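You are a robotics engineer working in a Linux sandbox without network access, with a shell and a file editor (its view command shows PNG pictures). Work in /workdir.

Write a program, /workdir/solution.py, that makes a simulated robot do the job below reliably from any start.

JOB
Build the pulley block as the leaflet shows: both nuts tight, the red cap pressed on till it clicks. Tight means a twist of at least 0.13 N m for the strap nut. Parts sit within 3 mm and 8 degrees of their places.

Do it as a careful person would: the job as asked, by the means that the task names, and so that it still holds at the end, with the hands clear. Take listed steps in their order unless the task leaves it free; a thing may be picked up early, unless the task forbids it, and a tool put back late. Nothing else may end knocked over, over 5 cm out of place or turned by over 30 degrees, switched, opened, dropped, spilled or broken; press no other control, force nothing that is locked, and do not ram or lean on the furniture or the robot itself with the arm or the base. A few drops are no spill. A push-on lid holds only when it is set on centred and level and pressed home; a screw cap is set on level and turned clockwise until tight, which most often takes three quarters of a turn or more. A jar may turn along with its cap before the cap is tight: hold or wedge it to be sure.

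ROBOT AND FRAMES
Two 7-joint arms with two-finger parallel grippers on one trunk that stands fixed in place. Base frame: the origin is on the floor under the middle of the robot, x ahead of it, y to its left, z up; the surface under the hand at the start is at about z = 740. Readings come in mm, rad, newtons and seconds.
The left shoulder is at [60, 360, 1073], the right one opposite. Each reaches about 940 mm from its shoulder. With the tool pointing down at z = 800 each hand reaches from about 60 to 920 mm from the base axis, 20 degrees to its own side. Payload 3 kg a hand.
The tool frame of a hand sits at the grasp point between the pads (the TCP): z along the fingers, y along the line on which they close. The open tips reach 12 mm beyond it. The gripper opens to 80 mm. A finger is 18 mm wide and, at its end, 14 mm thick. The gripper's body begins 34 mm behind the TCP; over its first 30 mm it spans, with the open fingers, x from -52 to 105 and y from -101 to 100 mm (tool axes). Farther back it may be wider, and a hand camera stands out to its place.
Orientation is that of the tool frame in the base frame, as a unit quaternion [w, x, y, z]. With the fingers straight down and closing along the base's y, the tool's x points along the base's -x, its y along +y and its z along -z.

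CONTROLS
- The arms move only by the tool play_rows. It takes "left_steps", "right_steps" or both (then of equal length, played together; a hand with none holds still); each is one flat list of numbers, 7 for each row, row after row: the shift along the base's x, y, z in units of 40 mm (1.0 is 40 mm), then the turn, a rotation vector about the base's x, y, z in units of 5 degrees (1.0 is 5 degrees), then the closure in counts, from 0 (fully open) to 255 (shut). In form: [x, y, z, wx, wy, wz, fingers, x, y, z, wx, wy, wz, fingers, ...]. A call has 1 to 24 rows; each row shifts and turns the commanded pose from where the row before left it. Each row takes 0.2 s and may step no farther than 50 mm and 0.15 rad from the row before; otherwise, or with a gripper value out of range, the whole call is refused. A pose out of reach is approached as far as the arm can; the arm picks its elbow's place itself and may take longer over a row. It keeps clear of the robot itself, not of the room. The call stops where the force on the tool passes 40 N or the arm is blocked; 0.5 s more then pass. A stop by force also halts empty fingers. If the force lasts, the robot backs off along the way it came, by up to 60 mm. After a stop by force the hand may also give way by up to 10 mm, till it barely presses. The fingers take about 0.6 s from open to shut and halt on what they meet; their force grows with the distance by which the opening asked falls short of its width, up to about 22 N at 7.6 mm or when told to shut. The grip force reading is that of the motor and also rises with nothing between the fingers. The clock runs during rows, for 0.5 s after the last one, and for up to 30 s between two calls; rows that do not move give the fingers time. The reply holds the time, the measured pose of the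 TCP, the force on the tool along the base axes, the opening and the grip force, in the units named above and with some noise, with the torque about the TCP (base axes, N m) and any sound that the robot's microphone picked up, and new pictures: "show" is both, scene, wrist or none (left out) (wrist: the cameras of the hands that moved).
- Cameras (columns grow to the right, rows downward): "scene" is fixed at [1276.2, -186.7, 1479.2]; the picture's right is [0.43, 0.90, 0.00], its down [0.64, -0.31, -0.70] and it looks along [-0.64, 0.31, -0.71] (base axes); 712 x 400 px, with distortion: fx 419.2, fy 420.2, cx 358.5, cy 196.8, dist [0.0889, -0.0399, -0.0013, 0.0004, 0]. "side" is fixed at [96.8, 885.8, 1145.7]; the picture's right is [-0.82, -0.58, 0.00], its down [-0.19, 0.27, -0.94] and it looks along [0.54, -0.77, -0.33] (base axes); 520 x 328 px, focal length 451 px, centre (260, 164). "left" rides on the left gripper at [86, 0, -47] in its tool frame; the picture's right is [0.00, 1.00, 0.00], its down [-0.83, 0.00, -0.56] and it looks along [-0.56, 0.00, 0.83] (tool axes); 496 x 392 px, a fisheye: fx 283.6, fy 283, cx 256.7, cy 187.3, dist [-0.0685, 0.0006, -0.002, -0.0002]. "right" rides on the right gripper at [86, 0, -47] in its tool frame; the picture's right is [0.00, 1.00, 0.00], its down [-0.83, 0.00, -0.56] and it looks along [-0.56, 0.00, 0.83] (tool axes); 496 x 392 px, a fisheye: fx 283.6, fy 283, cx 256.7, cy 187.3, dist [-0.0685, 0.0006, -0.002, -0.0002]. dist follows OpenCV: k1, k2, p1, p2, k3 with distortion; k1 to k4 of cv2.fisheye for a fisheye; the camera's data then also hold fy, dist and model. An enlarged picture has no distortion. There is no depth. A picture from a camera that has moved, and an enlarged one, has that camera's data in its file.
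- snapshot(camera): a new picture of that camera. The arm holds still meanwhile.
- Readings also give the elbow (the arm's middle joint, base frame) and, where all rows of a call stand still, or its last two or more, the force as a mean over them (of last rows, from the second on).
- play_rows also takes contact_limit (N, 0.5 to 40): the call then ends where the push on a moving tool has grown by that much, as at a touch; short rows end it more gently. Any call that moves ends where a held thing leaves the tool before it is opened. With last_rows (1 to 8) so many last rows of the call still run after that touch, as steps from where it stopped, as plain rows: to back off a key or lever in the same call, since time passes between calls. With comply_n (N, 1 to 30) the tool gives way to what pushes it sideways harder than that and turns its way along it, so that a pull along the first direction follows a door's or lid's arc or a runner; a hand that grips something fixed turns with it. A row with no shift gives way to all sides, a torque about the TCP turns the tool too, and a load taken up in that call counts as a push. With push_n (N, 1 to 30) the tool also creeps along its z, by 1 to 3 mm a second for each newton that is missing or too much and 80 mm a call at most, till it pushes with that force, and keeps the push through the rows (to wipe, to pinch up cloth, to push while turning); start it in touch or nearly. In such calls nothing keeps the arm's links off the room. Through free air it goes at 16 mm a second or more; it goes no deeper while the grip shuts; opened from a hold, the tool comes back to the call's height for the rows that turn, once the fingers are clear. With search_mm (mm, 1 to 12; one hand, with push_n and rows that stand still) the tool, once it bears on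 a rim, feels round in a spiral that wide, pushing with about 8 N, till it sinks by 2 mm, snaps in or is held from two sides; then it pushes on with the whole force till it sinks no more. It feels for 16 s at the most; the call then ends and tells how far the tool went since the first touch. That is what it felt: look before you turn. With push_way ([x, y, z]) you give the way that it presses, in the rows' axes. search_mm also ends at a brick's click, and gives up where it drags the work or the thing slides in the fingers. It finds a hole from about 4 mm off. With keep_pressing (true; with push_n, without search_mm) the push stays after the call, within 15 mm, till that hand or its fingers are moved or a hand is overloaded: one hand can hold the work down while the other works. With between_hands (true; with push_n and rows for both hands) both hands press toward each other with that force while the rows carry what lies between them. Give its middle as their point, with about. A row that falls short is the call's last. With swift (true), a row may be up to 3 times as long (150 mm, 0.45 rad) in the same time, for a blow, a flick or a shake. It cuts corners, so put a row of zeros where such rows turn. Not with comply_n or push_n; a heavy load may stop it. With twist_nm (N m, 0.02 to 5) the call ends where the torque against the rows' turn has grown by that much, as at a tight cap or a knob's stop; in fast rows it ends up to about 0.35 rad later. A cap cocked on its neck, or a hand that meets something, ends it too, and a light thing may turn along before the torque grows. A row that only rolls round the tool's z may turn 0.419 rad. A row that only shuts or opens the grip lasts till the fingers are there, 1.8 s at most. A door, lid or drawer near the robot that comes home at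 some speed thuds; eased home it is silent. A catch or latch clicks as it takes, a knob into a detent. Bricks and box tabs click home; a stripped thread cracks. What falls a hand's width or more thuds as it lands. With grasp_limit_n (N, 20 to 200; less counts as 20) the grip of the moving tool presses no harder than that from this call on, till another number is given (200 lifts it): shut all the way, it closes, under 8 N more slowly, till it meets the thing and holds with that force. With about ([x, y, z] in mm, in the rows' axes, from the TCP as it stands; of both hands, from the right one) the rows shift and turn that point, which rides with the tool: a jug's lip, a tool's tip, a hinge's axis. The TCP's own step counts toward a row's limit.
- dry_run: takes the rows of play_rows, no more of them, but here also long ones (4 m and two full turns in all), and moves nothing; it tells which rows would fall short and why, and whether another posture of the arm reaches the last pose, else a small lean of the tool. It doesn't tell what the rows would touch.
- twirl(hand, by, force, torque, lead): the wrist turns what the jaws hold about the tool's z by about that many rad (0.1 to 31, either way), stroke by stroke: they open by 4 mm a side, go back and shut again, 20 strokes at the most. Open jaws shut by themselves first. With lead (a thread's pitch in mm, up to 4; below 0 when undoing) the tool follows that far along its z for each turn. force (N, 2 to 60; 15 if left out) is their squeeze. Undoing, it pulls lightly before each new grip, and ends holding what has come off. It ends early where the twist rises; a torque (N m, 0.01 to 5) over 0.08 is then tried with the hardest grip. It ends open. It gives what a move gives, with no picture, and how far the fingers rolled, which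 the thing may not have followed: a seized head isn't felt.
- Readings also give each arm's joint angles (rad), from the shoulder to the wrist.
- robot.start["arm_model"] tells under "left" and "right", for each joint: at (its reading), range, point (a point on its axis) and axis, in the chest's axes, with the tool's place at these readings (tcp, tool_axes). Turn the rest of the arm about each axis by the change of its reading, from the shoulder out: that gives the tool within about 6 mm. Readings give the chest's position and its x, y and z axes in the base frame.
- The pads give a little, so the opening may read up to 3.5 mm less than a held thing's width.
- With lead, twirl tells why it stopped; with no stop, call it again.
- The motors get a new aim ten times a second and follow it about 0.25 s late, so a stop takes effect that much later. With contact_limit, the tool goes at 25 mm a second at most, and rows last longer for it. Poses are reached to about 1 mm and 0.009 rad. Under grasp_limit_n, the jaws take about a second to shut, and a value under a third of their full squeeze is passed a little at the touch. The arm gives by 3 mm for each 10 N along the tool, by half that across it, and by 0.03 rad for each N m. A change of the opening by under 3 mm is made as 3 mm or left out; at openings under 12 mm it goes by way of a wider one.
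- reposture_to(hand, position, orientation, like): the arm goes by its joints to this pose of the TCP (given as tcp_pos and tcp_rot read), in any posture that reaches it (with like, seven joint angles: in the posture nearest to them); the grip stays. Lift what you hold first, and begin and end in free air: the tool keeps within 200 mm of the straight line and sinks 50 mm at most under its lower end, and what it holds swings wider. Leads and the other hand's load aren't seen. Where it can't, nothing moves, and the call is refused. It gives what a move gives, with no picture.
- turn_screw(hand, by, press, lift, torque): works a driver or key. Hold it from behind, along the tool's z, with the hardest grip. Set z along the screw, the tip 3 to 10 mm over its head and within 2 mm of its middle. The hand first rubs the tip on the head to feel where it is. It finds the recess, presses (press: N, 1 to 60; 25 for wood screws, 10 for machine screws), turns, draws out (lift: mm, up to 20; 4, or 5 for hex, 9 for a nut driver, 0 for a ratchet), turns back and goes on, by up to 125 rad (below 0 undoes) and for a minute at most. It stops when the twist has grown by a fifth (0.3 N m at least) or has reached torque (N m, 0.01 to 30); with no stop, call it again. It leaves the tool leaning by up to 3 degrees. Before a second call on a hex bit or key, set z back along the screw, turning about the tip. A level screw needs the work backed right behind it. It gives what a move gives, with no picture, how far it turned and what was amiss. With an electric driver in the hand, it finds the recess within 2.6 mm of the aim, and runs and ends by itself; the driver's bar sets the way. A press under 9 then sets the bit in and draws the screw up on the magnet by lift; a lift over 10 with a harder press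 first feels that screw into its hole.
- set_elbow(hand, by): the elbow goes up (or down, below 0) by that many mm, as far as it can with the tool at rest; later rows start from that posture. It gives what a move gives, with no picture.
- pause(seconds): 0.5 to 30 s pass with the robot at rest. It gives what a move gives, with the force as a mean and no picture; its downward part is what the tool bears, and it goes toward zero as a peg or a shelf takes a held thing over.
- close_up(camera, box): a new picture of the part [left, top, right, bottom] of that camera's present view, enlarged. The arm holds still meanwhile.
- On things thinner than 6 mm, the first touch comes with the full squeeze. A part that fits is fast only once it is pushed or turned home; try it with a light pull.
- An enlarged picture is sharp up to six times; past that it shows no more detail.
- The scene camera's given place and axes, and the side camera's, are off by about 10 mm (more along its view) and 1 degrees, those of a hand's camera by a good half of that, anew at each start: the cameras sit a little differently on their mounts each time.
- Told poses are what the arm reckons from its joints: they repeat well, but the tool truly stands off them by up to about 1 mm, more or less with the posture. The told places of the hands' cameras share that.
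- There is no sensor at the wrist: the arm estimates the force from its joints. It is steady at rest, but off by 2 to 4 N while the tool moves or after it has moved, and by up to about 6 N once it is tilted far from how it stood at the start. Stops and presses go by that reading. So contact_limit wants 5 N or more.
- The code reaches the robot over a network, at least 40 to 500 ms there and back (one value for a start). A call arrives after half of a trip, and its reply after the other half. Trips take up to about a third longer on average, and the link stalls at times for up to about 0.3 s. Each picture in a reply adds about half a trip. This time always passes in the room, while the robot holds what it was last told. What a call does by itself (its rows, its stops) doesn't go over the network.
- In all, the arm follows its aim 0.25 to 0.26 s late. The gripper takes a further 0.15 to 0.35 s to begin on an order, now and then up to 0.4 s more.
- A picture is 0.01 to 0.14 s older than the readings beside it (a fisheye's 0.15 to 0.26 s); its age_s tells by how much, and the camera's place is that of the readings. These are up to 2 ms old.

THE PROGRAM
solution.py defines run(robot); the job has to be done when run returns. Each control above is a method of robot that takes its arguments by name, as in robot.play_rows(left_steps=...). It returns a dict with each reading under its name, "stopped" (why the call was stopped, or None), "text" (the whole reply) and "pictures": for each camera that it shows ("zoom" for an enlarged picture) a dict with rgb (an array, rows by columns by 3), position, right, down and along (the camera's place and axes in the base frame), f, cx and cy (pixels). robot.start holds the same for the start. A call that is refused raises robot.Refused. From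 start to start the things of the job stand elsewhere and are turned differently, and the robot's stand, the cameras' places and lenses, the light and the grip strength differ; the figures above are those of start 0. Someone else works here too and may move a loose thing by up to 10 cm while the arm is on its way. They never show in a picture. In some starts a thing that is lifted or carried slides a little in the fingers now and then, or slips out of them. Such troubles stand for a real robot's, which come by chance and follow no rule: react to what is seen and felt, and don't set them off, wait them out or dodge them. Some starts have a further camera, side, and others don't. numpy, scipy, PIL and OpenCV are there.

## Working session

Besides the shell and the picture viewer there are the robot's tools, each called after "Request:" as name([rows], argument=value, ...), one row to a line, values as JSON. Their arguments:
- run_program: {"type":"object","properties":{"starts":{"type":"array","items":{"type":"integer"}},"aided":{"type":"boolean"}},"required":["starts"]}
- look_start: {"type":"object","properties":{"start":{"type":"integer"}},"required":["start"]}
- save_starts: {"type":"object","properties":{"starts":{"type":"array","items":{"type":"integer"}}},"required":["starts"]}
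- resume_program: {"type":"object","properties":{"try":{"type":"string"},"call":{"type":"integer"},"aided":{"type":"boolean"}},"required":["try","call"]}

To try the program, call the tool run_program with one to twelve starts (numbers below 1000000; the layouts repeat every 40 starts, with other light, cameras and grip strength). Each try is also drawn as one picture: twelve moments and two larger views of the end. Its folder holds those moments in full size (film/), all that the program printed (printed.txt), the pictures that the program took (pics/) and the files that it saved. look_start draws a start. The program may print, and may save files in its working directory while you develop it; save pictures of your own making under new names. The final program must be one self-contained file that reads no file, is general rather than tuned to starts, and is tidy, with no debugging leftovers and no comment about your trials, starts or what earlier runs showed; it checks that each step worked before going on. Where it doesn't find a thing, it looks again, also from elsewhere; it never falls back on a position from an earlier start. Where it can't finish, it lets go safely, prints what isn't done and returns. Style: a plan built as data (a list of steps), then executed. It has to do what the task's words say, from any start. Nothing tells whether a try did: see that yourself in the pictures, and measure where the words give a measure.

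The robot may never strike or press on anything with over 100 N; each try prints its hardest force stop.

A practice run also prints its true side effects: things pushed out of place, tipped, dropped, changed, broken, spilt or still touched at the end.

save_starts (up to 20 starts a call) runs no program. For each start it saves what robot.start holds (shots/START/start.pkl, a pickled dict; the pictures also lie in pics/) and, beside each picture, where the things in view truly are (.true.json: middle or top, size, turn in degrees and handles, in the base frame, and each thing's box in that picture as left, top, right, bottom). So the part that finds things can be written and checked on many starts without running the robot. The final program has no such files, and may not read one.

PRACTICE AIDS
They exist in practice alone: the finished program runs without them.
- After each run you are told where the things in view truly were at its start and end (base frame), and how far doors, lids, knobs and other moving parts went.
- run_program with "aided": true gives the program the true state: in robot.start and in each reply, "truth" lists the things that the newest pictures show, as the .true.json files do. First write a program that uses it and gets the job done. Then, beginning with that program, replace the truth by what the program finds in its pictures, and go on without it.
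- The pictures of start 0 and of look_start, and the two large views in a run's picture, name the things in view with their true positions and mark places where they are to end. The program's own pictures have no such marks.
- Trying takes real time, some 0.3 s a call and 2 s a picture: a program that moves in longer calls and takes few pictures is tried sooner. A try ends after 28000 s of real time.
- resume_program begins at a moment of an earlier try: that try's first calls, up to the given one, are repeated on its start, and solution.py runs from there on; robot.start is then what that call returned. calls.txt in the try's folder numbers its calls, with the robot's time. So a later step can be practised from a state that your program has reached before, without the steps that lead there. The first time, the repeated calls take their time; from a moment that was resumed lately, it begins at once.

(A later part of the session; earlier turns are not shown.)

View /tmp/a.png

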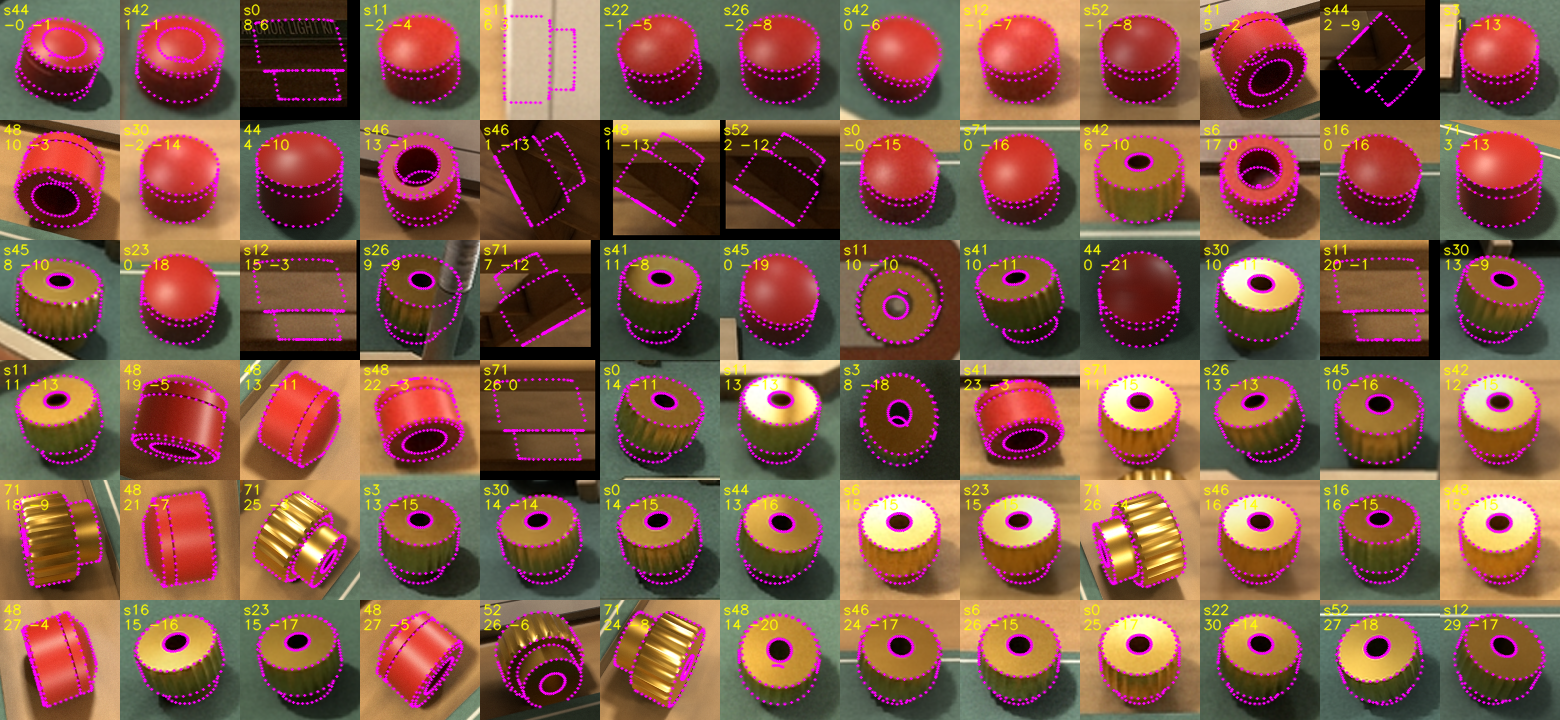

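```bash
cd /workdir && wc -l src/*.py && cat src/a_geometry.py src/b_shapes.py src/c_parts.py
```

```text
  101 src/a_geometry.py
  111 src/b_shapes.py
  165 src/c_parts.py
  241 src/d_vision.py
  186 src/e_arm.py
  102 src/f_bench.py
  173 src/g_finding.py
   69 src/h_terrain.py
  212 src/i_planning.py
  185 src/j_scout.py
  227 src/k_builder.py
 1772 total
"""Builds the pulley block of the leaflet with two arms and their hand cameras.

Lengths are in mm and poses are 4 x 4 matrices. The frame of a part has its origin in the middle of its
underside and its z along its bore.
"""
import contextlib
import functools
import itertools
from collections import Counter
from dataclasses import dataclass, field

import cv2
import numpy as np
from scipy.spatial import ConvexHull, KDTree
from scipy.spatial.transform import Rotation

# ---------------------------------------------------------------- poses

UP = np.array([0.0, 0.0, 1.0])


def unit(v):
    v = np.asarray(v, float)
    return v / np.maximum(np.linalg.norm(v, axis=-1, keepdims=True), 1e-12)


def pose(at=(0, 0, 0), turn=None):
    T = np.eye(4)
    T[:3, 3] = at
    if turn is not None:
        T[:3, :3] = turn
    return T


def about(axis, degrees):
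    return Rotation.from_rotvec(unit(axis) * np.radians(degrees)).as_matrix()


def rotvec(R):
    return Rotation.from_matrix(R).as_rotvec()


def inverse(T):
    return pose(-T[:3, :3].T @ T[:3, 3], T[:3, :3].T)


def carry(T, points):
    return np.asarray(points, float) @ T[:3, :3].T + T[:3, 3]


def carry_all(poses, points):
    """The points as each of a stack of poses carries them."""
    return points @ poses[:, :3, :3].transpose(0, 2, 1) + poses[:, None, :3, 3]


def shifted(T, by):
    moved = np.array(T)
    moved[..., :3, 3] += by
    return moved


def twisted(T, twist):
    """T shifted by the first three numbers and turned about its origin by the last three."""
    return pose(T[:3, 3] + twist[:3], Rotation.from_rotvec(twist[3:]).as_matrix() @ T[:3, :3])


def offset_from(start, end):
    """The twist that takes one pose to another."""
    return np.r_[end[:3, 3] - start[:3, 3], rotvec(end[:3, :3] @ start[:3, :3].T)]


def swing(a, b):
    """The shortest turn that takes direction a to direction b."""
    axis = np.cross(a, b)
    if np.linalg.norm(axis) < 1e-9:
        axis = np.cross(a, [0.3, 0.5, 0.8])
    return about(axis, angle(a, b))


def angle(a, b):
    return float(np.degrees(np.arccos(np.clip(unit(a) @ unit(b), -1, 1))))


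def heading(v):
    return np.degrees(np.arctan2(v[..., 1], v[..., 0]))


def lean(T):
    """The angle between the tool's z and straight down, for a pose or a stack of poses."""
    return np.degrees(np.arccos(np.clip(-T[..., 2, 2], -1, 1)))


def wrap(degrees, period=360):
    return (degrees + period / 2) % period - period / 2


def hand_turn(yaw=0.0, pitch=0.0, roll=0.0):
    """Fingers down with the camera toward the robot; a positive pitch lowers the camera."""
    return about(UP, yaw) @ about((1, 0, 0), roll) @ about((0, -1, 0), pitch) @ np.diag([-1.0, 1.0, -1.0])


# ---------------------------------------------------------------- shapes


class Wall:
    """A profile of (offset, z) points swept round a point or a convex outline; side -1 makes it a bore."""

    def __init__(self, profile, at=(0, 0), outline=None, side=1, creases=True):
        self.offset, self.z = np.array(profile, float).T
        self.at, self.side, self.creases, self.outline = np.array(at, float), side, creases, outline
        if outline is None:
            turns = np.linspace(0, 2 * np.pi, 36 if self.offset.max() < 15 else 72, endpoint=False)
            self.outward = np.c_[np.cos(turns), np.sin(turns)]
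            self.path = 0 * self.outward + self.at
        else:
            along = unit(np.roll(outline, -1, 0) - np.roll(outline, 1, 0))
            self.outward = np.c_[along[:, 1], -along[:, 0]]
            self.path = outline + self.at
        self.support = (self.path * self.outward).sum(1)

    def gap(self, points):
        if self.outline is None:
            out = np.hypot(points[..., 0] - self.at[0], points[..., 1] - self.at[1])
        else:
            out = (points[..., :2] @ self.outward[::2].T - self.support[::2]).max(-1)
        return self.side * (out - np.interp(points[..., 2], self.z, self.offset))

    def samples(self):
        """Rows of point, tangent, the normals of the two faces that meet there, and whether they form a crease."""
        out = np.c_[self.outward, np.zeros(len(self.path))]
        along = np.cross(UP, out)
        rings = [np.c_[self.path + o * self.outward, np.full(len(out), z)] for o, z in zip(self.offset, self.z)]
        slopes = unit(np.c_[np.diff(self.z), -np.diff(self.offset)]) * self.side
        faces = [0 * out - UP] + [a * out + b * UP for a, b in slopes] + [0 * out + UP]
        rows = []
        for ring, below, above in zip(rings, faces, faces[1:]):
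            crease = self.creases & ((below * above).sum(1) < 0.9)
            rows.append(np.c_[ring, along, below, above, crease])
        for low, high, face in zip(rings, rings[1:], faces[1:]):
            count = int(np.linalg.norm(high[0] - low[0]) / 1.2) if self.side > 0 else 0
            before, after = face + np.roll(face, 1, 0), face + np.roll(face, -1, 0)
            for share in (np.arange(count) + 0.5) / max(count, 1):
                rows.append(np.c_[low + share * (high - low), unit(high - low), before, after, np.zeros(len(out))])
        return np.vstack(rows)


class Shape:
    """A solid made of pieces, each an outer wall followed by its bores."""

    def __init__(self, *pieces):
        self.pieces = pieces
        rows = np.vstack([wall.samples() for piece in pieces for wall in piece])
        self.points, self.tangents, self.face_a, self.face_b = (rows[:, k:k + 3] for k in (0, 3, 6, 9))
        self.crease = rows[:, 12] > 0
        self.low, self.high = self.points.min(0), self.points.max(0)
        self.middle = (self.low + self.high) / 2
        self.radius = np.linalg.norm(self.points - self.middle, axis=1).max()
        outer = [piece[0].samples()[:, :3] for piece in pieces]
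        self.hulls = [points[ConvexHull(points).vertices] for points in outer]
        outer = np.vstack(outer)
        self.skin = outer[np.unique(np.round(outer / 3), axis=0, return_index=True)[1]]

    def gap(self, points):
        """Roughly the distance to the solid, below zero inside."""
        z = points[..., 2]
        return np.min([np.max([piece[0].z[0] - z, z - piece[0].z[-1]] + [wall.gap(points) for wall in piece], 0)
                       for piece in self.pieces], 0)

    def edges(self, eye):
        """Points and tangents of the creases and contours that can be seen from eye."""
        sight = eye - self.points
        a, b = (self.face_a * sight).sum(1) > 0, (self.face_b * sight).sum(1) > 0
        keep = np.flatnonzero((a != b) | (self.crease & a))
        steps = np.geomspace(0.4, 2 * self.radius, 14)
        rays = self.points[keep, None] + unit(sight[keep])[:, None] * steps[:, None]
        keep = keep[self.gap(rays).min(1) > -0.1]
        return self.points[keep], self.tangents[keep]


def barrel(radius, height, chamfer, at=(0, 0)):
    return Wall([(radius - chamfer, 0), (radius, chamfer), (radius, height - chamfer), (radius - chamfer, height)], at)


def bore(radius, height, chamfer, at=(0, 0)):
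    return Wall([(radius + chamfer, 0), (radius, chamfer), (radius, height - chamfer), (radius + chamfer, height)],
                at, side=-1)


def evenly(outline, count=96):
    closed = np.vstack([outline, outline[:1]])
    run = np.r_[0, np.cumsum(np.linalg.norm(np.diff(closed, axis=0), axis=1))]
    at = np.linspace(0, run[-1], count, endpoint=False)
    return np.c_[np.interp(at, run, closed[:, 0]), np.interp(at, run, closed[:, 1])]


def mirrored(*corners, count=96):
    """The outline whose corners in the first quadrant are given, anticlockwise."""
    half = np.vstack([corners, np.array(corners)[::-1] * [-1, 1]])
    return evenly(np.vstack([half, -half]), count)


def oval(half_length, half_width, power):
    t = np.linspace(0, 2 * np.pi, 720, endpoint=False)
    c = np.c_[np.cos(t), np.sin(t)]
    return evenly(np.sign(c) * np.abs(c) ** (2 / power) * [half_length, half_width])


def stadium(half_length, radius):
    t = np.linspace(0, 2 * np.pi, 180, endpoint=False) + 0.01
    return evenly(np.c_[radius * np.cos(t) + np.sign(np.cos(t)) * (half_length - radius), radius * np.sin(t)])


# ---------------------------------------------------------------- the parts

PIN_SPACING = 44.0


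def tube(radius, height, hole):
    return Shape([barrel(radius, height, 0.5), bore(hole, height, 0.5)])


def plate(outline, height, edge):
    rim = Wall([(-edge, 0), (0, edge), (0, height - edge), (-edge, height)], outline=outline)
    return Shape([rim, bore(5.5, height, 0.4)] + [bore(3.55, height, 0.4, (x, 0)) for x in (PIN_SPACING, -PIN_SPACING)])


def eye(middle, radius, wire):
    t, corners = np.linspace(-np.pi / 2, np.pi / 2, 9), np.radians(np.arange(0, 360, 30))
    loop = evenly(radius * np.c_[np.cos(corners), np.sin(corners)], 72)
    ring = [Wall(np.c_[side * wire * np.cos(t), 7.5 + wire * np.sin(t)], (middle, 0), loop, side, creases=False)
            for side in (1, -1)]
    neck = Wall([(0, 5.2), (0, 9.8)], (12.5, 0), evenly(oval(5.5, 4.9, 20), 40))
    return Shape([barrel(9, 15, 0.5), bore(3.4, 15, 0.5)], ring, [neck])


@dataclass(frozen=True, eq=False)
class Grip:
    """A way to hold a part: the pads close to width along the y of frame, on a band that runs along its z."""
    width: float
    band: float
    frame: np.ndarray
    cost: float = 0.0
    aside: float = 0.0  # a hand that stands off the middle by this much draws the part over as it shuts

    @property
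    def opening(self):
        return min(self.width + 9 + 2 * abs(self.aside), 80)


def round_grips(width, low, high, length=None):
    """Across the bore; a part of this length may lie on its side, and be held by its ends or from rim to rim."""
    grips = [Grip(width, high - low, pose((low + high) / 2 * UP), abs(aside) * 0.6, aside)
             for aside in ((0, -14, 14, -24, 24) if length else (0,))]
    for skew, cost in ((90, 8), (45, 14), (-45, 14)) if length else ():
        turn = about((0, 1, 0), -90) @ about(UP, skew)
        grips.append(Grip(abs(turn[1, 1]) * width + abs(turn[2, 1]) * length, 10, pose(length / 2 * UP, turn), cost))
    return grips


def plate_grips(width, height, places, asides):
    return [Grip(width, height, pose((x, 0, height / 2)), abs(x) / 10 + 8 * bool(aside) + abs(aside) / 3, aside)
            for x in sorted({*places, *np.negative(places)}) for aside in sorted({*asides, *np.negative(asides)})]


def eye_grips(middle, radius):
    """By the boss, by the ring, or from end to end."""
    return [*(Grip(18, 15, pose((0, 0, 7.5), about(UP, yaw)), abs(yaw) / 10) for yaw in range(-45, 46, 15)),
            Grip(2 * radius, 5, pose((middle, 0, 7.5)), 14),
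            Grip(middle + radius + 9, 5, pose(((middle + radius - 9) / 2, 0, 7.5), about(UP, 90)), 14)]


@dataclass(frozen=True, eq=False)
class Kind:
    shape: Shape
    colour: str
    grips: list
    rests: tuple = (0,)  # the tilts about its y at which it may lie
    round: bool = True
    flips: bool = True  # either face may be the top

    @property
    def flat(self):
        return not self.round and len(self.shape.pieces) == 1

    @property
    def over(self):
        """The change of its frame that turns it over."""
        return pose(self.shape.high[2] * UP, about((1, 0, 0), 180))

    @property
    def sides(self):
        return [np.eye(4), self.over] if self.flips else [np.eye(4)]


SHEAVE = Shape([Wall([(28, 0), (28, 1.7), (23.5, 7), (28, 12.3), (28, 14)]), bore(8.4, 14, 1.0)])
NUT = Shape([Wall([(7.5, 0), (7.5, 6), (9.8, 6.01), (10.5, 6.8), (10.8, 7.5), (10.8, 16), (10.55, 16.6), (10.1, 17)]),
             Wall([(3.2, 0), (3.2, 17)], side=-1)])
CAP = Shape([Wall([(8.9, 0), (9.5, 0.6), (9.5, 8.9), (9.4, 9.2), (9.5, 9.5), (9.5, 12), (5.3, 14.8), (4.6, 15)]),
             Wall([(5.3, 0), (5.3, 10), (0.1, 10.01)], side=-1)])
CHEEK, STRAP = plate(oval(63, 29.5, 2.56), 7, 0.6), plate(stadium(55, 11), 4, 0.4)
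KINDS = {
    "bush": Kind(tube(8, 14.4, 5.4), "brass", round_grips(16, 0, 14.4, 14.4), (0, 90)),
    "spacer": Kind(tube(9, 15, 3.4), "black", round_grips(18, 0, 15, 15), (0, 90)),
    "washer": Kind(tube(12, 4, 5.4), "brass", round_grips(24, 0, 4)),
    "sheave": Kind(SHEAVE, "pale", round_grips(56, 0, 14), (0, 12)),
    "nut": Kind(NUT, "brass", round_grips(21.4, 7, 17, 17), (0, 90, 180), flips=False),
    "cap": Kind(CAP, "red", round_grips(19, 3, 12, 15), (0, 90, 180), flips=False),
    "cheek": Kind(CHEEK, "teak", plate_grips(59, 7, (0, 22), (0, 6)), round=False),
    "strap": Kind(STRAP, "pale", plate_grips(22, 4, (0, 20, 34, 42), (0, 12, 24)), round=False),
    "large eye": Kind(eye(33, 14, 3.5), "pale", eye_grips(33, 17.5), (-2, 6), round=False),
    "small eye": Kind(eye(27, 8, 2.5), "pale", eye_grips(27, 10.5), (0, 11), round=False),
}

# The base stands in a jig on a mat. The frame of the mat lies on its top, under the centre pin, with x away from the
# robot. The frame of the base is the same but for its x, which runs along the row of pins to the left.
MAT_TOP, MAT_THICKNESS, MAT_HALF = 749.0, 9.0, np.array([160.0, 350.0])
MAT = Shape([Wall([(0, -MAT_THICKNESS), (0, 0)], outline=mirrored(MAT_HALF, count=204))])
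LEAFLET = pose((200, 0, -MAT_THICKNESS), about((0, 1, 0), 25))
LEAFLET_SIZE = np.array([210.0, 300.0])
PIN_TOP = 95.0
PINS, TIPS = (Shape([Wall([(5, low), (5, 92.5), (3.5, PIN_TOP)])],
                    *([Wall([(3, low), (3, 92), (2, 94)], (x, 0))] for x in (PIN_SPACING, -PIN_SPACING)))
              for low in (10.5, 80.5))
FOOT = Shape([Wall([(-0.6, 3.5), (0, 4.1), (0, 9.9), (-0.6, 10.5)], outline=oval(63, 29.5, 2.56))])
JIG = Shape([Wall([(0, 0), (0, 9)], outline=mirrored((73, 21.5), (49.2, 38.9), count=160)),
             Wall([(0, 0), (0, 9)], outline=mirrored((65.5, 16.7), (45.5, 31.3), count=160), side=-1)])
STAND = Shape(*PINS.pieces, *FOOT.pieces, *JIG.pieces)
QUARTER = pose(turn=about(UP, 90))
# Pegs and rests on the mat: x, y, half the length, half the width, height.
RESTS = np.array([(x, 115.5, 3.5, 3.5, 7) for x in (-110, -55, 0)] + [(x, 196, 2, 2, 7) for x in (-103, -41, 21, 83)]
                 + [(25, y, 2, 2, 9) for y in (-105, -165)] + [(85, y, 10, 3, 8) for y in (107, 123)]
                 + [(-49, -138, 18, 4, 4), (-114, -132, 12, 4, 5)] + [(110, y, 15, 3, 8) for y in (-26, 26)]
                 + [(x, y, 22, 4, 8) for x in (-105, 0, 105) for y in (-294, -242)])


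# ---------------------------------------------------------------- the plan


@dataclass(frozen=True)
class Step:
    """A part goes on a pin, with its underside at the height seat and its x turned by heading from that of the base."""
    action: str
    name: str
    pin: float
    seat: float
    heading: float = 0.0

    @property
    def place(self):
        return pose((self.pin, 0, self.seat), about(UP, self.heading))


LEFT, CENTRE, RIGHT = PIN_SPACING, 0.0, -PIN_SPACING
PLAN = [
    Step("thread", "bush", CENTRE, 10.5),
    Step("thread", "sheave", CENTRE, 10.5),
    Step("thread", "spacer", LEFT, 10.5),
    Step("thread", "spacer", RIGHT, 10.5),
    Step("thread", "cheek", CENTRE, 25.5),
    Step("thread", "bush", CENTRE, 32.5),
    Step("thread", "sheave", CENTRE, 32.5),
    Step("thread", "small eye", LEFT, 32.5),
    Step("thread", "large eye", RIGHT, 32.5, heading=180),
    Step("thread", "cheek", CENTRE, 47.5),
    Step("thread", "bush", CENTRE, 54.5),
    Step("thread", "sheave", CENTRE, 54.5),
    Step("thread", "spacer", LEFT, 54.5),
    Step("thread", "spacer", RIGHT, 54.5),
    Step("thread", "cheek", CENTRE, 69.5),
    Step("thread", "strap", CENTRE, 76.5),
    Step("screw", "nut", LEFT, 80.5),
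    Step("screw", "nut", RIGHT, 80.5),
    Step("thread", "washer", CENTRE, 80.5),
    Step("press", "cap", CENTRE, 85.5),
]
```

```bash
cd /workdir && cat src/d_vision.py src/e_arm.py
```

```text
# ---------------------------------------------------------------- pictures

BINS = 8


def camera_pose(picture):
    u, _, vt = np.linalg.svd(np.array([picture["right"], picture["down"], picture["along"]], float).T)
    return pose(picture["position"], u @ vt)


class View:
    """A picture, with the camera's told pose corrected by mount."""

    def __init__(self, picture, mount=np.eye(4)):
        self.told = camera_pose(picture)
        self.pose = self.told @ mount
        self.focal = np.array([picture["f"], picture.get("fy", picture["f"])], float)
        self.centre = np.array([picture["cx"], picture["cy"]], float)
        self.model, self.dist = picture.get("model"), picture.get("dist")
        self.rgb = np.ascontiguousarray(picture["rgb"][..., :3])
        self.size = np.array(self.rgb.shape[1::-1])
        self.forget()

    @property
    def eye(self):
        return self.pose[:3, 3]

    def project(self, points):
        q = carry(inverse(self.pose), points)
        if self.model == "fisheye":
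            r = np.hypot(q[..., 0], q[..., 1]) + 1e-9
            t = np.arctan2(r, q[..., 2])
            flat = q[..., :2] * (t * np.polyval([*self.dist[::-1], 1], t * t) / r)[..., None]
        else:
            flat = q[..., :2] / np.maximum(q[..., 2:], 1e-3)
        return flat * self.focal + self.centre

    def ground(self, pixels, height):
        """Where the rays of these pixels of an enlarged picture meet a level plane."""
        rays = np.c_[(pixels - self.centre) / self.focal, np.ones(len(pixels))] @ self.pose[:3, :3].T
        return self.eye + rays * (height - self.eye[2]) / np.minimum(rays[:, 2:], -1e-3)

    def inside(self, pixels, border=2):
        return ((pixels > border) & (pixels < self.size - 1 - border)).all(-1)

    def rates(self, points):
        """How the pixels of these points move with them: an array of 2 x 3 matrices."""
        here = self.project(points)
        return np.stack([self.project(points + 0.01 * axis) - here for axis in np.eye(3)], -1) / 0.01

    def scale(self, point):
        """Pixels for each mm at this point."""
        return float(np.linalg.svd(self.rates(np.array([point], float))[0], compute_uv=False)[1])

    def colours(self, points):
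        pixels = self.project(points).astype(np.float32)
        flat = pixels.reshape(-1, pixels.shape[-2], 2)
        return cv2.remap(self.rgb, flat, None, cv2.INTER_LINEAR).reshape(*pixels.shape[:-1], 3)

    def gradients(self):
        """The structure tensor of the log colours (trace, and the doubled direction as a vector), in units of grain."""
        if self.slopes is None:
            image = cv2.GaussianBlur(np.log(self.rgb.astype(np.float32) + 30), (0, 0), 1.0)
            gx, gy = (cv2.Scharr(image, cv2.CV_32F, dx, 1 - dx, scale=1 / 32) for dx in (1, 0))
            tensor = np.dstack([(gx * gx + gy * gy).sum(2), (gx * gx - gy * gy).sum(2), 2 * (gx * gy).sum(2)])
            self.slopes = tensor / max(12 * float(np.median(tensor[..., 0])), 4e-4)
        return self.slopes

    def forget(self):
        self.slopes = self.layers = None

    def ridges(self):
        """Thin edges: how sure each is, and the direction across it."""
        tensor = self.gradients()
        power = np.hypot(tensor[..., 1], tensor[..., 2])
        way = np.arctan2(tensor[..., 2], tensor[..., 1]) / 2
        grid = np.dstack(np.meshgrid(*(np.arange(n, dtype=np.float32) for n in self.size)))
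        step = np.dstack([np.cos(way), np.sin(way)])
        sure = power / (power + 1)
        for sign in (1, -1):
            sure *= power >= cv2.remap(power, grid + sign * step, None, cv2.INTER_LINEAR)
        return sure, way

    def edge_maps(self, shrink):
        """For each direction, how near an edge of that direction is (0 to 255), at 1 / shrink of the resolution."""
        if self.layers is None:
            sure, way = self.ridges()
            self.layers = [(255 * sure * np.cos(way - k * np.pi / BINS) ** 12).astype(np.uint8) for k in range(BINS)]
        maps = [cv2.dilate(layer, np.ones((shrink, shrink), np.uint8))[::shrink, ::shrink] for layer in self.layers]
        return np.array([np.maximum(layer, cv2.dilate(layer, np.ones((3, 3), np.uint8)) // 3 * 2) for layer in maps])


def model_edges(view, shape, T, hidden=None):
    """The model's edge points that this view should show, with their pixels and the normals there."""
    points, tangents = shape.edges(carry(inverse(T), view.eye))
    points, tangents = carry(T, points), tangents @ T[:3, :3].T
    if hidden is not None:
        keep = ~hidden(view.eye, points)
        points, tangents = points[keep], tangents[keep]
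    pixels = view.project(points)
    along = unit(view.project(points + 0.01 * tangents) - pixels)
    return points, pixels, np.c_[-along[:, 1], along[:, 0]]


def spot(view, shape, guesses, reach, hidden=None, grain=0.4):
    """Slides the model's edges over the picture, up to reach from each guess; (score, pose), the best first."""
    scale = view.scale(carry(guesses[0], shape.middle))
    shrink = max(1, int(round(grain * scale)))
    far = int(np.ceil(reach * scale / shrink))
    pad = 2 * far + 1
    maps = np.pad(view.edge_maps(shrink), ((0, 0), (pad, pad), (pad, pad)))
    windows = np.lib.stride_tricks.sliding_window_view(maps, (pad, pad), (1, 2))
    found = []
    for T in guesses:
        _, pixels, normals = model_edges(view, shape, T, hidden)
        if len(pixels) < 12:
            continue
        some = np.linspace(0, len(pixels) - 1, min(len(pixels), 160)).astype(int)
        corner = np.clip(np.round(pixels[some] / shrink).astype(int) + pad - far, 0, np.array(windows.shape[2:0:-1]) - 1)
        bins = np.round(np.arctan2(normals[some, 1], normals[some, 0]) / np.pi * BINS).astype(int) % BINS
        score = windows[bins, corner[:, 1], corner[:, 0]].sum(0, np.uint16) / (255 * len(some))
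        row, column = np.unravel_index(score.argmax(), score.shape)
        found.append((float(score.max()), T, (np.array([column, row]) - far) * shrink))
    return sorted(found, key=lambda item: -item[0])


def slid(view, T, point, shift, normal=UP):
    """T moved across normal so that the picture of point moves by shift."""
    target = view.project(point) + shift
    moved = np.array(point, float)
    for _ in range(3):
        rates = np.vstack([view.rates(moved[None])[0], normal])
        moved += np.linalg.solve(rates, np.r_[target - view.project(moved), 0])
    return shifted(T, moved - point)


def crests(view, pixels, normals, reach):
    """Offsets along each normal, and how surely a like-turned edge lies at each."""
    steps = np.arange(-reach, reach + 1, dtype=float)
    line = (pixels[:, None] + normals[:, None] * steps[:, None]).astype(np.float32)
    tensor = cv2.remap(view.gradients(), line, None, cv2.INTER_LINEAR)
    doubled = np.c_[normals[:, 0] ** 2 - normals[:, 1] ** 2, 2 * normals[:, 0] * normals[:, 1]]
    aligned = np.maximum((tensor[..., 1:] * doubled[:, None]).sum(-1), 0)
    height = np.sqrt(aligned)
    before, here, after = height[:, :-2], height[:, 1:-1], height[:, 2:]
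    power = aligned[:, 1:-1]
    sure = ((here > before) & (here >= after)) * power / (power + 1) * (power / (tensor[:, 1:-1, 0] + 1e-6)) ** 2
    return steps[1:-1] + np.clip(0.5 * (after - before) / (2 * here - before - after + 1e-9), -0.5, 0.5), sure


@dataclass
class Fit:
    """A pose, with the pixels of the model's edge points, the directions across them and how surely each is shown."""
    pose: np.ndarray
    edges: np.ndarray = field(default_factory=lambda: np.zeros((1, 4)))
    mount: np.ndarray = None

    @property
    def support(self):
        return self.edges[:, 3].mean()

    @property
    def weakest(self):
        """The support in the direction that has least."""
        shares = np.cos(self.edges[:, 2] - np.arange(BINS)[:, None] * np.pi / BINS) ** 4
        return (shares @ self.edges[:, 3] / shares.sum(1)).min()

    def lead(self, other, gap):
        """The evidence for the edges that lie more than gap from those of another fit."""
        own = KDTree(other.edges[:, :2]).query(self.edges[:, :2])[0] > gap
        return (self.edges[own, 3] - 0.25).sum()


def fit_edges(views, shape, T, spread, shifts=None, hidden=None, mount_spread=None, widths=(0.7, 0.5, 0.35, 0.25)):
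    """Fits the pose to the edges in the views.

    spread is the doubt in T (three lengths, three angles in degrees, about the shape's middle). Each view may sit
    a little off, as the arm's told pose does; with mount_spread the camera's mount is fitted as well.
    """
    start = centre = T @ pose(shape.middle)
    to_origin = pose(-shape.middle)
    shifts = np.zeros((len(views), 2)) if shifts is None else np.array(shifts, float)
    scales = [view.scale(centre[:3, 3]) for view in views]
    mount = first_mount = inverse(views[0].told) @ views[0].pose
    to_radians = np.repeat([1, np.pi / 180], 3)
    doubt = np.r_[spread * to_radians, (mount_spread or [1e-4] * 6) * to_radians, np.repeat(scales, 2) * 0.12]
    finest = [max(0.1, 0.9 / scale) for scale in scales]
    for width in [*widths, 0.17, 0.12, 0, 0, 0]:
        error = np.r_[offset_from(start, centre), offset_from(first_mount, mount), shifts.ravel()]
        normal_matrix, pull = np.diag(doubt ** -2.0), -error / doubt ** 2
        edges = []
        for k, (view, scale) in enumerate(zip(views, scales)):
            points, pixels, normals = model_edges(view, shape, centre @ to_origin, hidden)
            pixels = pixels + shifts[k]
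            keep = view.inside(pixels)
            if keep.sum() < 8:
                return Fit(T)
            points, pixels, normals = points[keep], pixels[keep], normals[keep]
            sigma = max(width, finest[k]) * scale
            offsets, sure = crests(view, pixels, normals, int(3 * sigma) + 2)
            weights = sure * np.exp(-0.5 * (offsets / sigma) ** 2)
            total = weights.sum(1)
            target = (weights * offsets).sum(1) / (total + 1e-9)
            shown = (sure * np.exp(-0.125 * (offsets / sigma) ** 2)).max(1)
            edges.append(np.c_[pixels, np.arctan2(normals[:, 1], normals[:, 0]), shown])
            rate = np.einsum("nij,ni->nj", view.rates(points), normals)
            rows = np.zeros((len(points), len(doubt)))
            rows[:, :6] = np.c_[rate, np.cross(points - centre[:3, 3], rate)]
            rows[:, 6:12] = -np.c_[rate @ view.told[:3, :3], np.cross(points - view.eye, rate) @ view.told[:3, :3]]
            rows[:, 12 + 2 * k:14 + 2 * k] = normals
            weight = total / (total + 0.15) / (1.5 * sigma) ** 2
            normal_matrix += rows.T @ (rows * weight[:, None])
            pull += rows.T @ (weight * target)
        step = np.linalg.solve(normal_matrix, pull)
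        centre = twisted(centre, step[:6])
        shifts += step[12:].reshape(-1, 2)
        if mount_spread:
            mount = twisted(mount, step[6:12])
            for view in views:
                view.pose = view.told @ mount
    return Fit(centre @ to_origin, np.vstack(edges), mount)


def fit_mount(views, shape, T, reach):
    """Fits the camera's mount to views from several sides of one fixed thing, whose height is known."""
    middle, seen = carry(T, shape.middle), []
    for view in views:
        sight = unit(middle - view.eye)
        guesses = [shifted(T, depth * sight) for depth in np.arange(-reach, reach + 1, 6)]
        _, guess, shift = spot(view, shape, guesses, reach, grain=1.2)[0]
        seen.append(carry(slid(view, guess, carry(guess, shape.middle), shift, sight), shape.middle) - middle)
    rows = np.vstack([np.c_[np.eye(3), -view.pose[:3, :3]] for view in views] + [np.diag([0, 0, 9, 0.2, 0.2, 0.2])])
    solved = np.linalg.lstsq(rows, np.r_[np.ravel(seen), np.zeros(6)], rcond=None)[0]
    T = shifted(T, solved[:3] * [1, 1, 0])
    for view in views:
        view.pose = view.pose @ pose(solved[3:])
    shifts = [spot(view, shape, [T], 4, grain=0.8)[0][2] for view in views]
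    return fit_edges(views, shape, T, [5, 5, 0.08, 0.3, 0.3, 2], shifts, mount_spread=[5, 5, 5, 0.7, 0.7, 0.7],
                     widths=(1.5, 1.5, 1, 1, 0.7, 0.5, 0.35, 0.25))


# ---------------------------------------------------------------- the arms

OPENING = 80.0
FOLDED, REACH = 245.0, 718.0  # from the shoulder to the wrist
CAMERA = pose((85, 0, -48), np.array([[0, 1, 0], [-0.827, 0, -0.562], [-0.562, 0, 0.827]]).T)
# Boxes in the tool frame as ranges of x, |y| and z; those of a finger count y from its pad.
FINGER = np.array([[-9, 9, 0, 14.5, -5.5, 12], [-9.5, 9.5, 4, 20, -14, -5.5], [-10.5, 10.5, 9, 26, -34, -14]])
BODY = np.array([[-20, 20, -101, 101, -50, -34], [-24, 24, -101, 101, -75, -50], [-32, 32, -101, 101, -108, -75],
                 [-52, -20, -17, 17, -82, -44], [75, 112, -14, 14, -85, -46], [20, 90, -6, 6, -100, -66],
                 [-55, 90, -55, 55, -160, -108]])


def hand_gap(points, width):
    """The distance from points in the tool frame to the hand."""
    boxes = np.vstack([FINGER + np.array([0, 0, 1, 1, 0, 0]) * width / 2, BODY])
    p = np.stack([points[..., 0], np.abs(points[..., 1]), points[..., 2]], -1)[..., None, :]
    out = np.maximum(boxes[:, 0::2] - p, p - boxes[:, 1::2])
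    return (np.linalg.norm(np.maximum(out, 0), axis=-1) + np.minimum(out.max(-1), 0)).min(-1)


class Link:
    """The robot and its latest readings."""

    def __init__(self, robot):
        self.robot, self.readings, self.sounds = robot, dict(robot.start), []

    def call(self, control, **arguments):
        reply = getattr(self.robot, control)(**arguments)
        self.readings.update(reply)
        self.sounds += [reply["heard"]] if reply.get("heard") else []
        return reply


class Arm:
    """One arm. Rows add up on the commanded pose, which is kept in aim."""

    def __init__(self, link, side):
        self.link, self.side = link, side
        self.sign = 1 if side == "left" else -1
        chest = np.array(link.readings["chest position"], float)
        self.shoulder = chest + link.robot.start["arm_model"][side]["point"][0] @ np.array(link.readings["chest axes"])
        self.lens = link.robot.start["pictures"][side]
        self.home = pose((540, 520 * self.sign, 1020), hand_turn())
        self.aim, self.opening, self.mount = self.tool, OPENING, np.eye(4)
        self.load = None  # the part that it holds, posed in the tool frame

    def reading(self, name):
        return np.array(self.link.readings[f"{self.side}_{name}"], float)

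    @property
    def tool(self):
        return pose(self.reading("tcp_pos"), Rotation.from_quat(np.roll(self.reading("tcp_rot"), -1)).as_matrix())

    @property
    def width(self):
        return float(self.reading("width"))

    def joints(self, T):
        """Where the last two joints stand for a pose, or for a stack of poses."""
        along = T[..., :3, 2]
        last = T[..., :3, 3] - 207 * along
        back = self.shoulder - last
        return last, last + 88 * unit(back - along * (back * along).sum(-1, keepdims=True))

    def stretch(self, T):
        return np.linalg.norm(self.joints(T)[1] - self.shoulder, axis=-1)

    def winding(self, T):
        """How far the last joint is turned from the middle of its range."""
        return wrap(heading(np.einsum("...ji,...j->...i", T[..., :3, :3], self.shoulder - T[..., :3, 3])) + 45 * self.sign)

    def reaches(self, T):
        stretch, level = self.stretch(T), np.abs(T[..., 2, 1]) < 0.37
        return (FOLDED < stretch) & (stretch < REACH) & (np.abs(self.winding(T)) < 162) & (lean(T) < 50) & level

    def nearest(self, T, folded=FOLDED):
        """T, drawn toward the shoulder or away from it till it is in reach."""
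        for _ in range(100):
            stretch = self.stretch(T)
            if folded - 3 < stretch < REACH + 3:
                break
            T = shifted(T, np.copysign(3, stretch - folded) * unit((self.shoulder - T[:3, 3]) * [1, 1, 0]))
        return T

    def at(self, T):
        return np.linalg.norm((self.tool - T)[:3, 3]) < 4 and np.linalg.norm(rotvec(self.tool[:3, :3] @ T[:3, :3].T)) < 0.04

    @property
    def wound(self):
        """Whether the upper arm has turned round about itself, so that the first joint is near its end."""
        return np.abs(self.reading("joint angles")[[0, 2]]).sum() > 3.4

    def unwind(self):
        like = [float(angle) for angle in self.link.robot.start[f"{self.side}_joint angles"]]
        with contextlib.suppress(self.link.robot.Refused):
            self.link.call("reposture_to", hand=self.side, position=self.reading("tcp_pos").tolist(),
                           orientation=self.reading("tcp_rot").tolist(), like=like)
        self.aim = self.tool

    def wrist(self, T):
        """The tool's lean as a rotation vector, and its yaw counted the way round that the last joint allows."""
        tip = swing(-UP, T[:3, 2])
        near = heading(T[:3, 3] - self.shoulder) - 45 * self.sign + self.winding(T)
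        return rotvec(tip), near + wrap(heading(-tip.T @ T[:3, 0]) - near)

    def between(self, start, end, stride, turn=7.5):
        """Poses from start to end, in steps of at most stride mm and turn degrees."""
        (lean_a, yaw_a), (lean_b, yaw_b) = self.wrist(start), self.wrist(end)
        shift = end[:3, 3] - start[:3, 3]
        degrees = np.hypot(np.degrees(np.linalg.norm(lean_b - lean_a)), yaw_b - yaw_a)
        count = int(np.ceil(max(np.linalg.norm(shift) / stride, degrees / turn, 1e-6)))
        return [pose(start[:3, 3] + share * shift, Rotation.from_rotvec(lean_a + share * (lean_b - lean_a)).as_matrix()
                     @ hand_turn(yaw_a + share * (yaw_b - yaw_a))) for share in np.arange(1, count + 1) / count]

    def steps(self, start, poses):
        closure = round(255 * (1 - self.opening / OPENING))
        rows = [[*(b[:3, 3] - a[:3, 3]) / 40, *np.degrees(rotvec(b[:3, :3] @ a[:3, :3].T)) / 5, closure]
                for a, b in zip([start, *poses], poses)]
        return {f"{self.side}_steps": [float(number) for row in rows for number in row]}

    def play(self, poses, **options):
        """Plays these poses as rows, and ends early at a stop."""
        for first in range(0, len(poses), 24):
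            some = poses[first:first + 24]
            reply = self.link.call("play_rows", **self.steps(self.aim, some), **options)
            self.aim = some[-1]
            if reply["stopped"] or "out of reach" in reply["text"]:
                self.aim = self.tool
                break
        return reply

    def settle(self, share=0.4):
        """In free air the tool rests round the commanded pose, so its readings correct the aim kept here."""
        tool = self.tool
        error = np.r_[tool[:3, 3] - self.aim[:3, 3], rotvec(tool[:3, :3] @ self.aim[:3, :3].T)]
        self.aim = tool if np.linalg.norm(error[:3]) > 4 else twisted(self.aim, share * error)

    def follow(self, poses, **options):
        """Goes through these poses and comes to rest; returns why it was stopped, if it was."""
        stopped = self.play([self.nearest(T) for T in [*poses, poses[-1]]], **options)["stopped"]
        if not options:
            self.settle()
        return stopped

    def move(self, target, stride=25.0, **options):
        return self.follow(self.between(self.aim, target, stride), **options)

    def grip(self, opening, **options):
        self.opening = float(np.clip(opening, 0, OPENING))
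        return self.play([self.aim], **options)

    def trim(self, target):
        """Corrects what the tool stands off a pose."""
        for _ in range(3):
            if np.linalg.norm((self.tool - target)[:2, 3]) > 0.35:
                self.move(target)

    def held(self, tool=None):
        return Part(self.load.name, (self.tool if tool is None else tool) @ self.load.pose)

    def hider(self, solids):
        return occluder(solids, self.tool, self.width)

    def camera(self, tool):
        wide = View(self.lens)
        wide.pose = tool @ CAMERA @ self.mount
        return wide

    def sees(self, tool, shape, T, screens):
        """The share of a shape's edges that the camera would see, with the tool at this pose."""
        wide = self.camera(tool)
        points, pixels, _ = model_edges(wide, shape, T)
        screens = screens + ([(self.load.shape, tool @ self.load.pose)] if self.load else [])
        return (wide.inside(pixels[::3], 25) & ~occluder(screens, tool, self.width)(wide.eye, points[::3])).mean()

    def look(self, point, radius):
        """An enlarged view of the ball with this radius round point."""
        wide = self.camera(self.tool)
        across = swing(UP, point - wide.eye)[:, :2].T
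        turns = np.linspace(0, 2 * np.pi, 12)
        pixels = wide.project(point + radius * np.c_[np.cos(turns), np.sin(turns)] @ across)
        low = np.clip(pixels.min(0), 0, wide.size - 30)
        box = [*low, *np.clip(pixels.max(0), low + 25, wide.size - 1)]
        reply = self.link.call("close_up", camera=self.side, box=[int(round(edge)) for edge in box])
        return View(reply["pictures"]["zoom"], self.mount)
```

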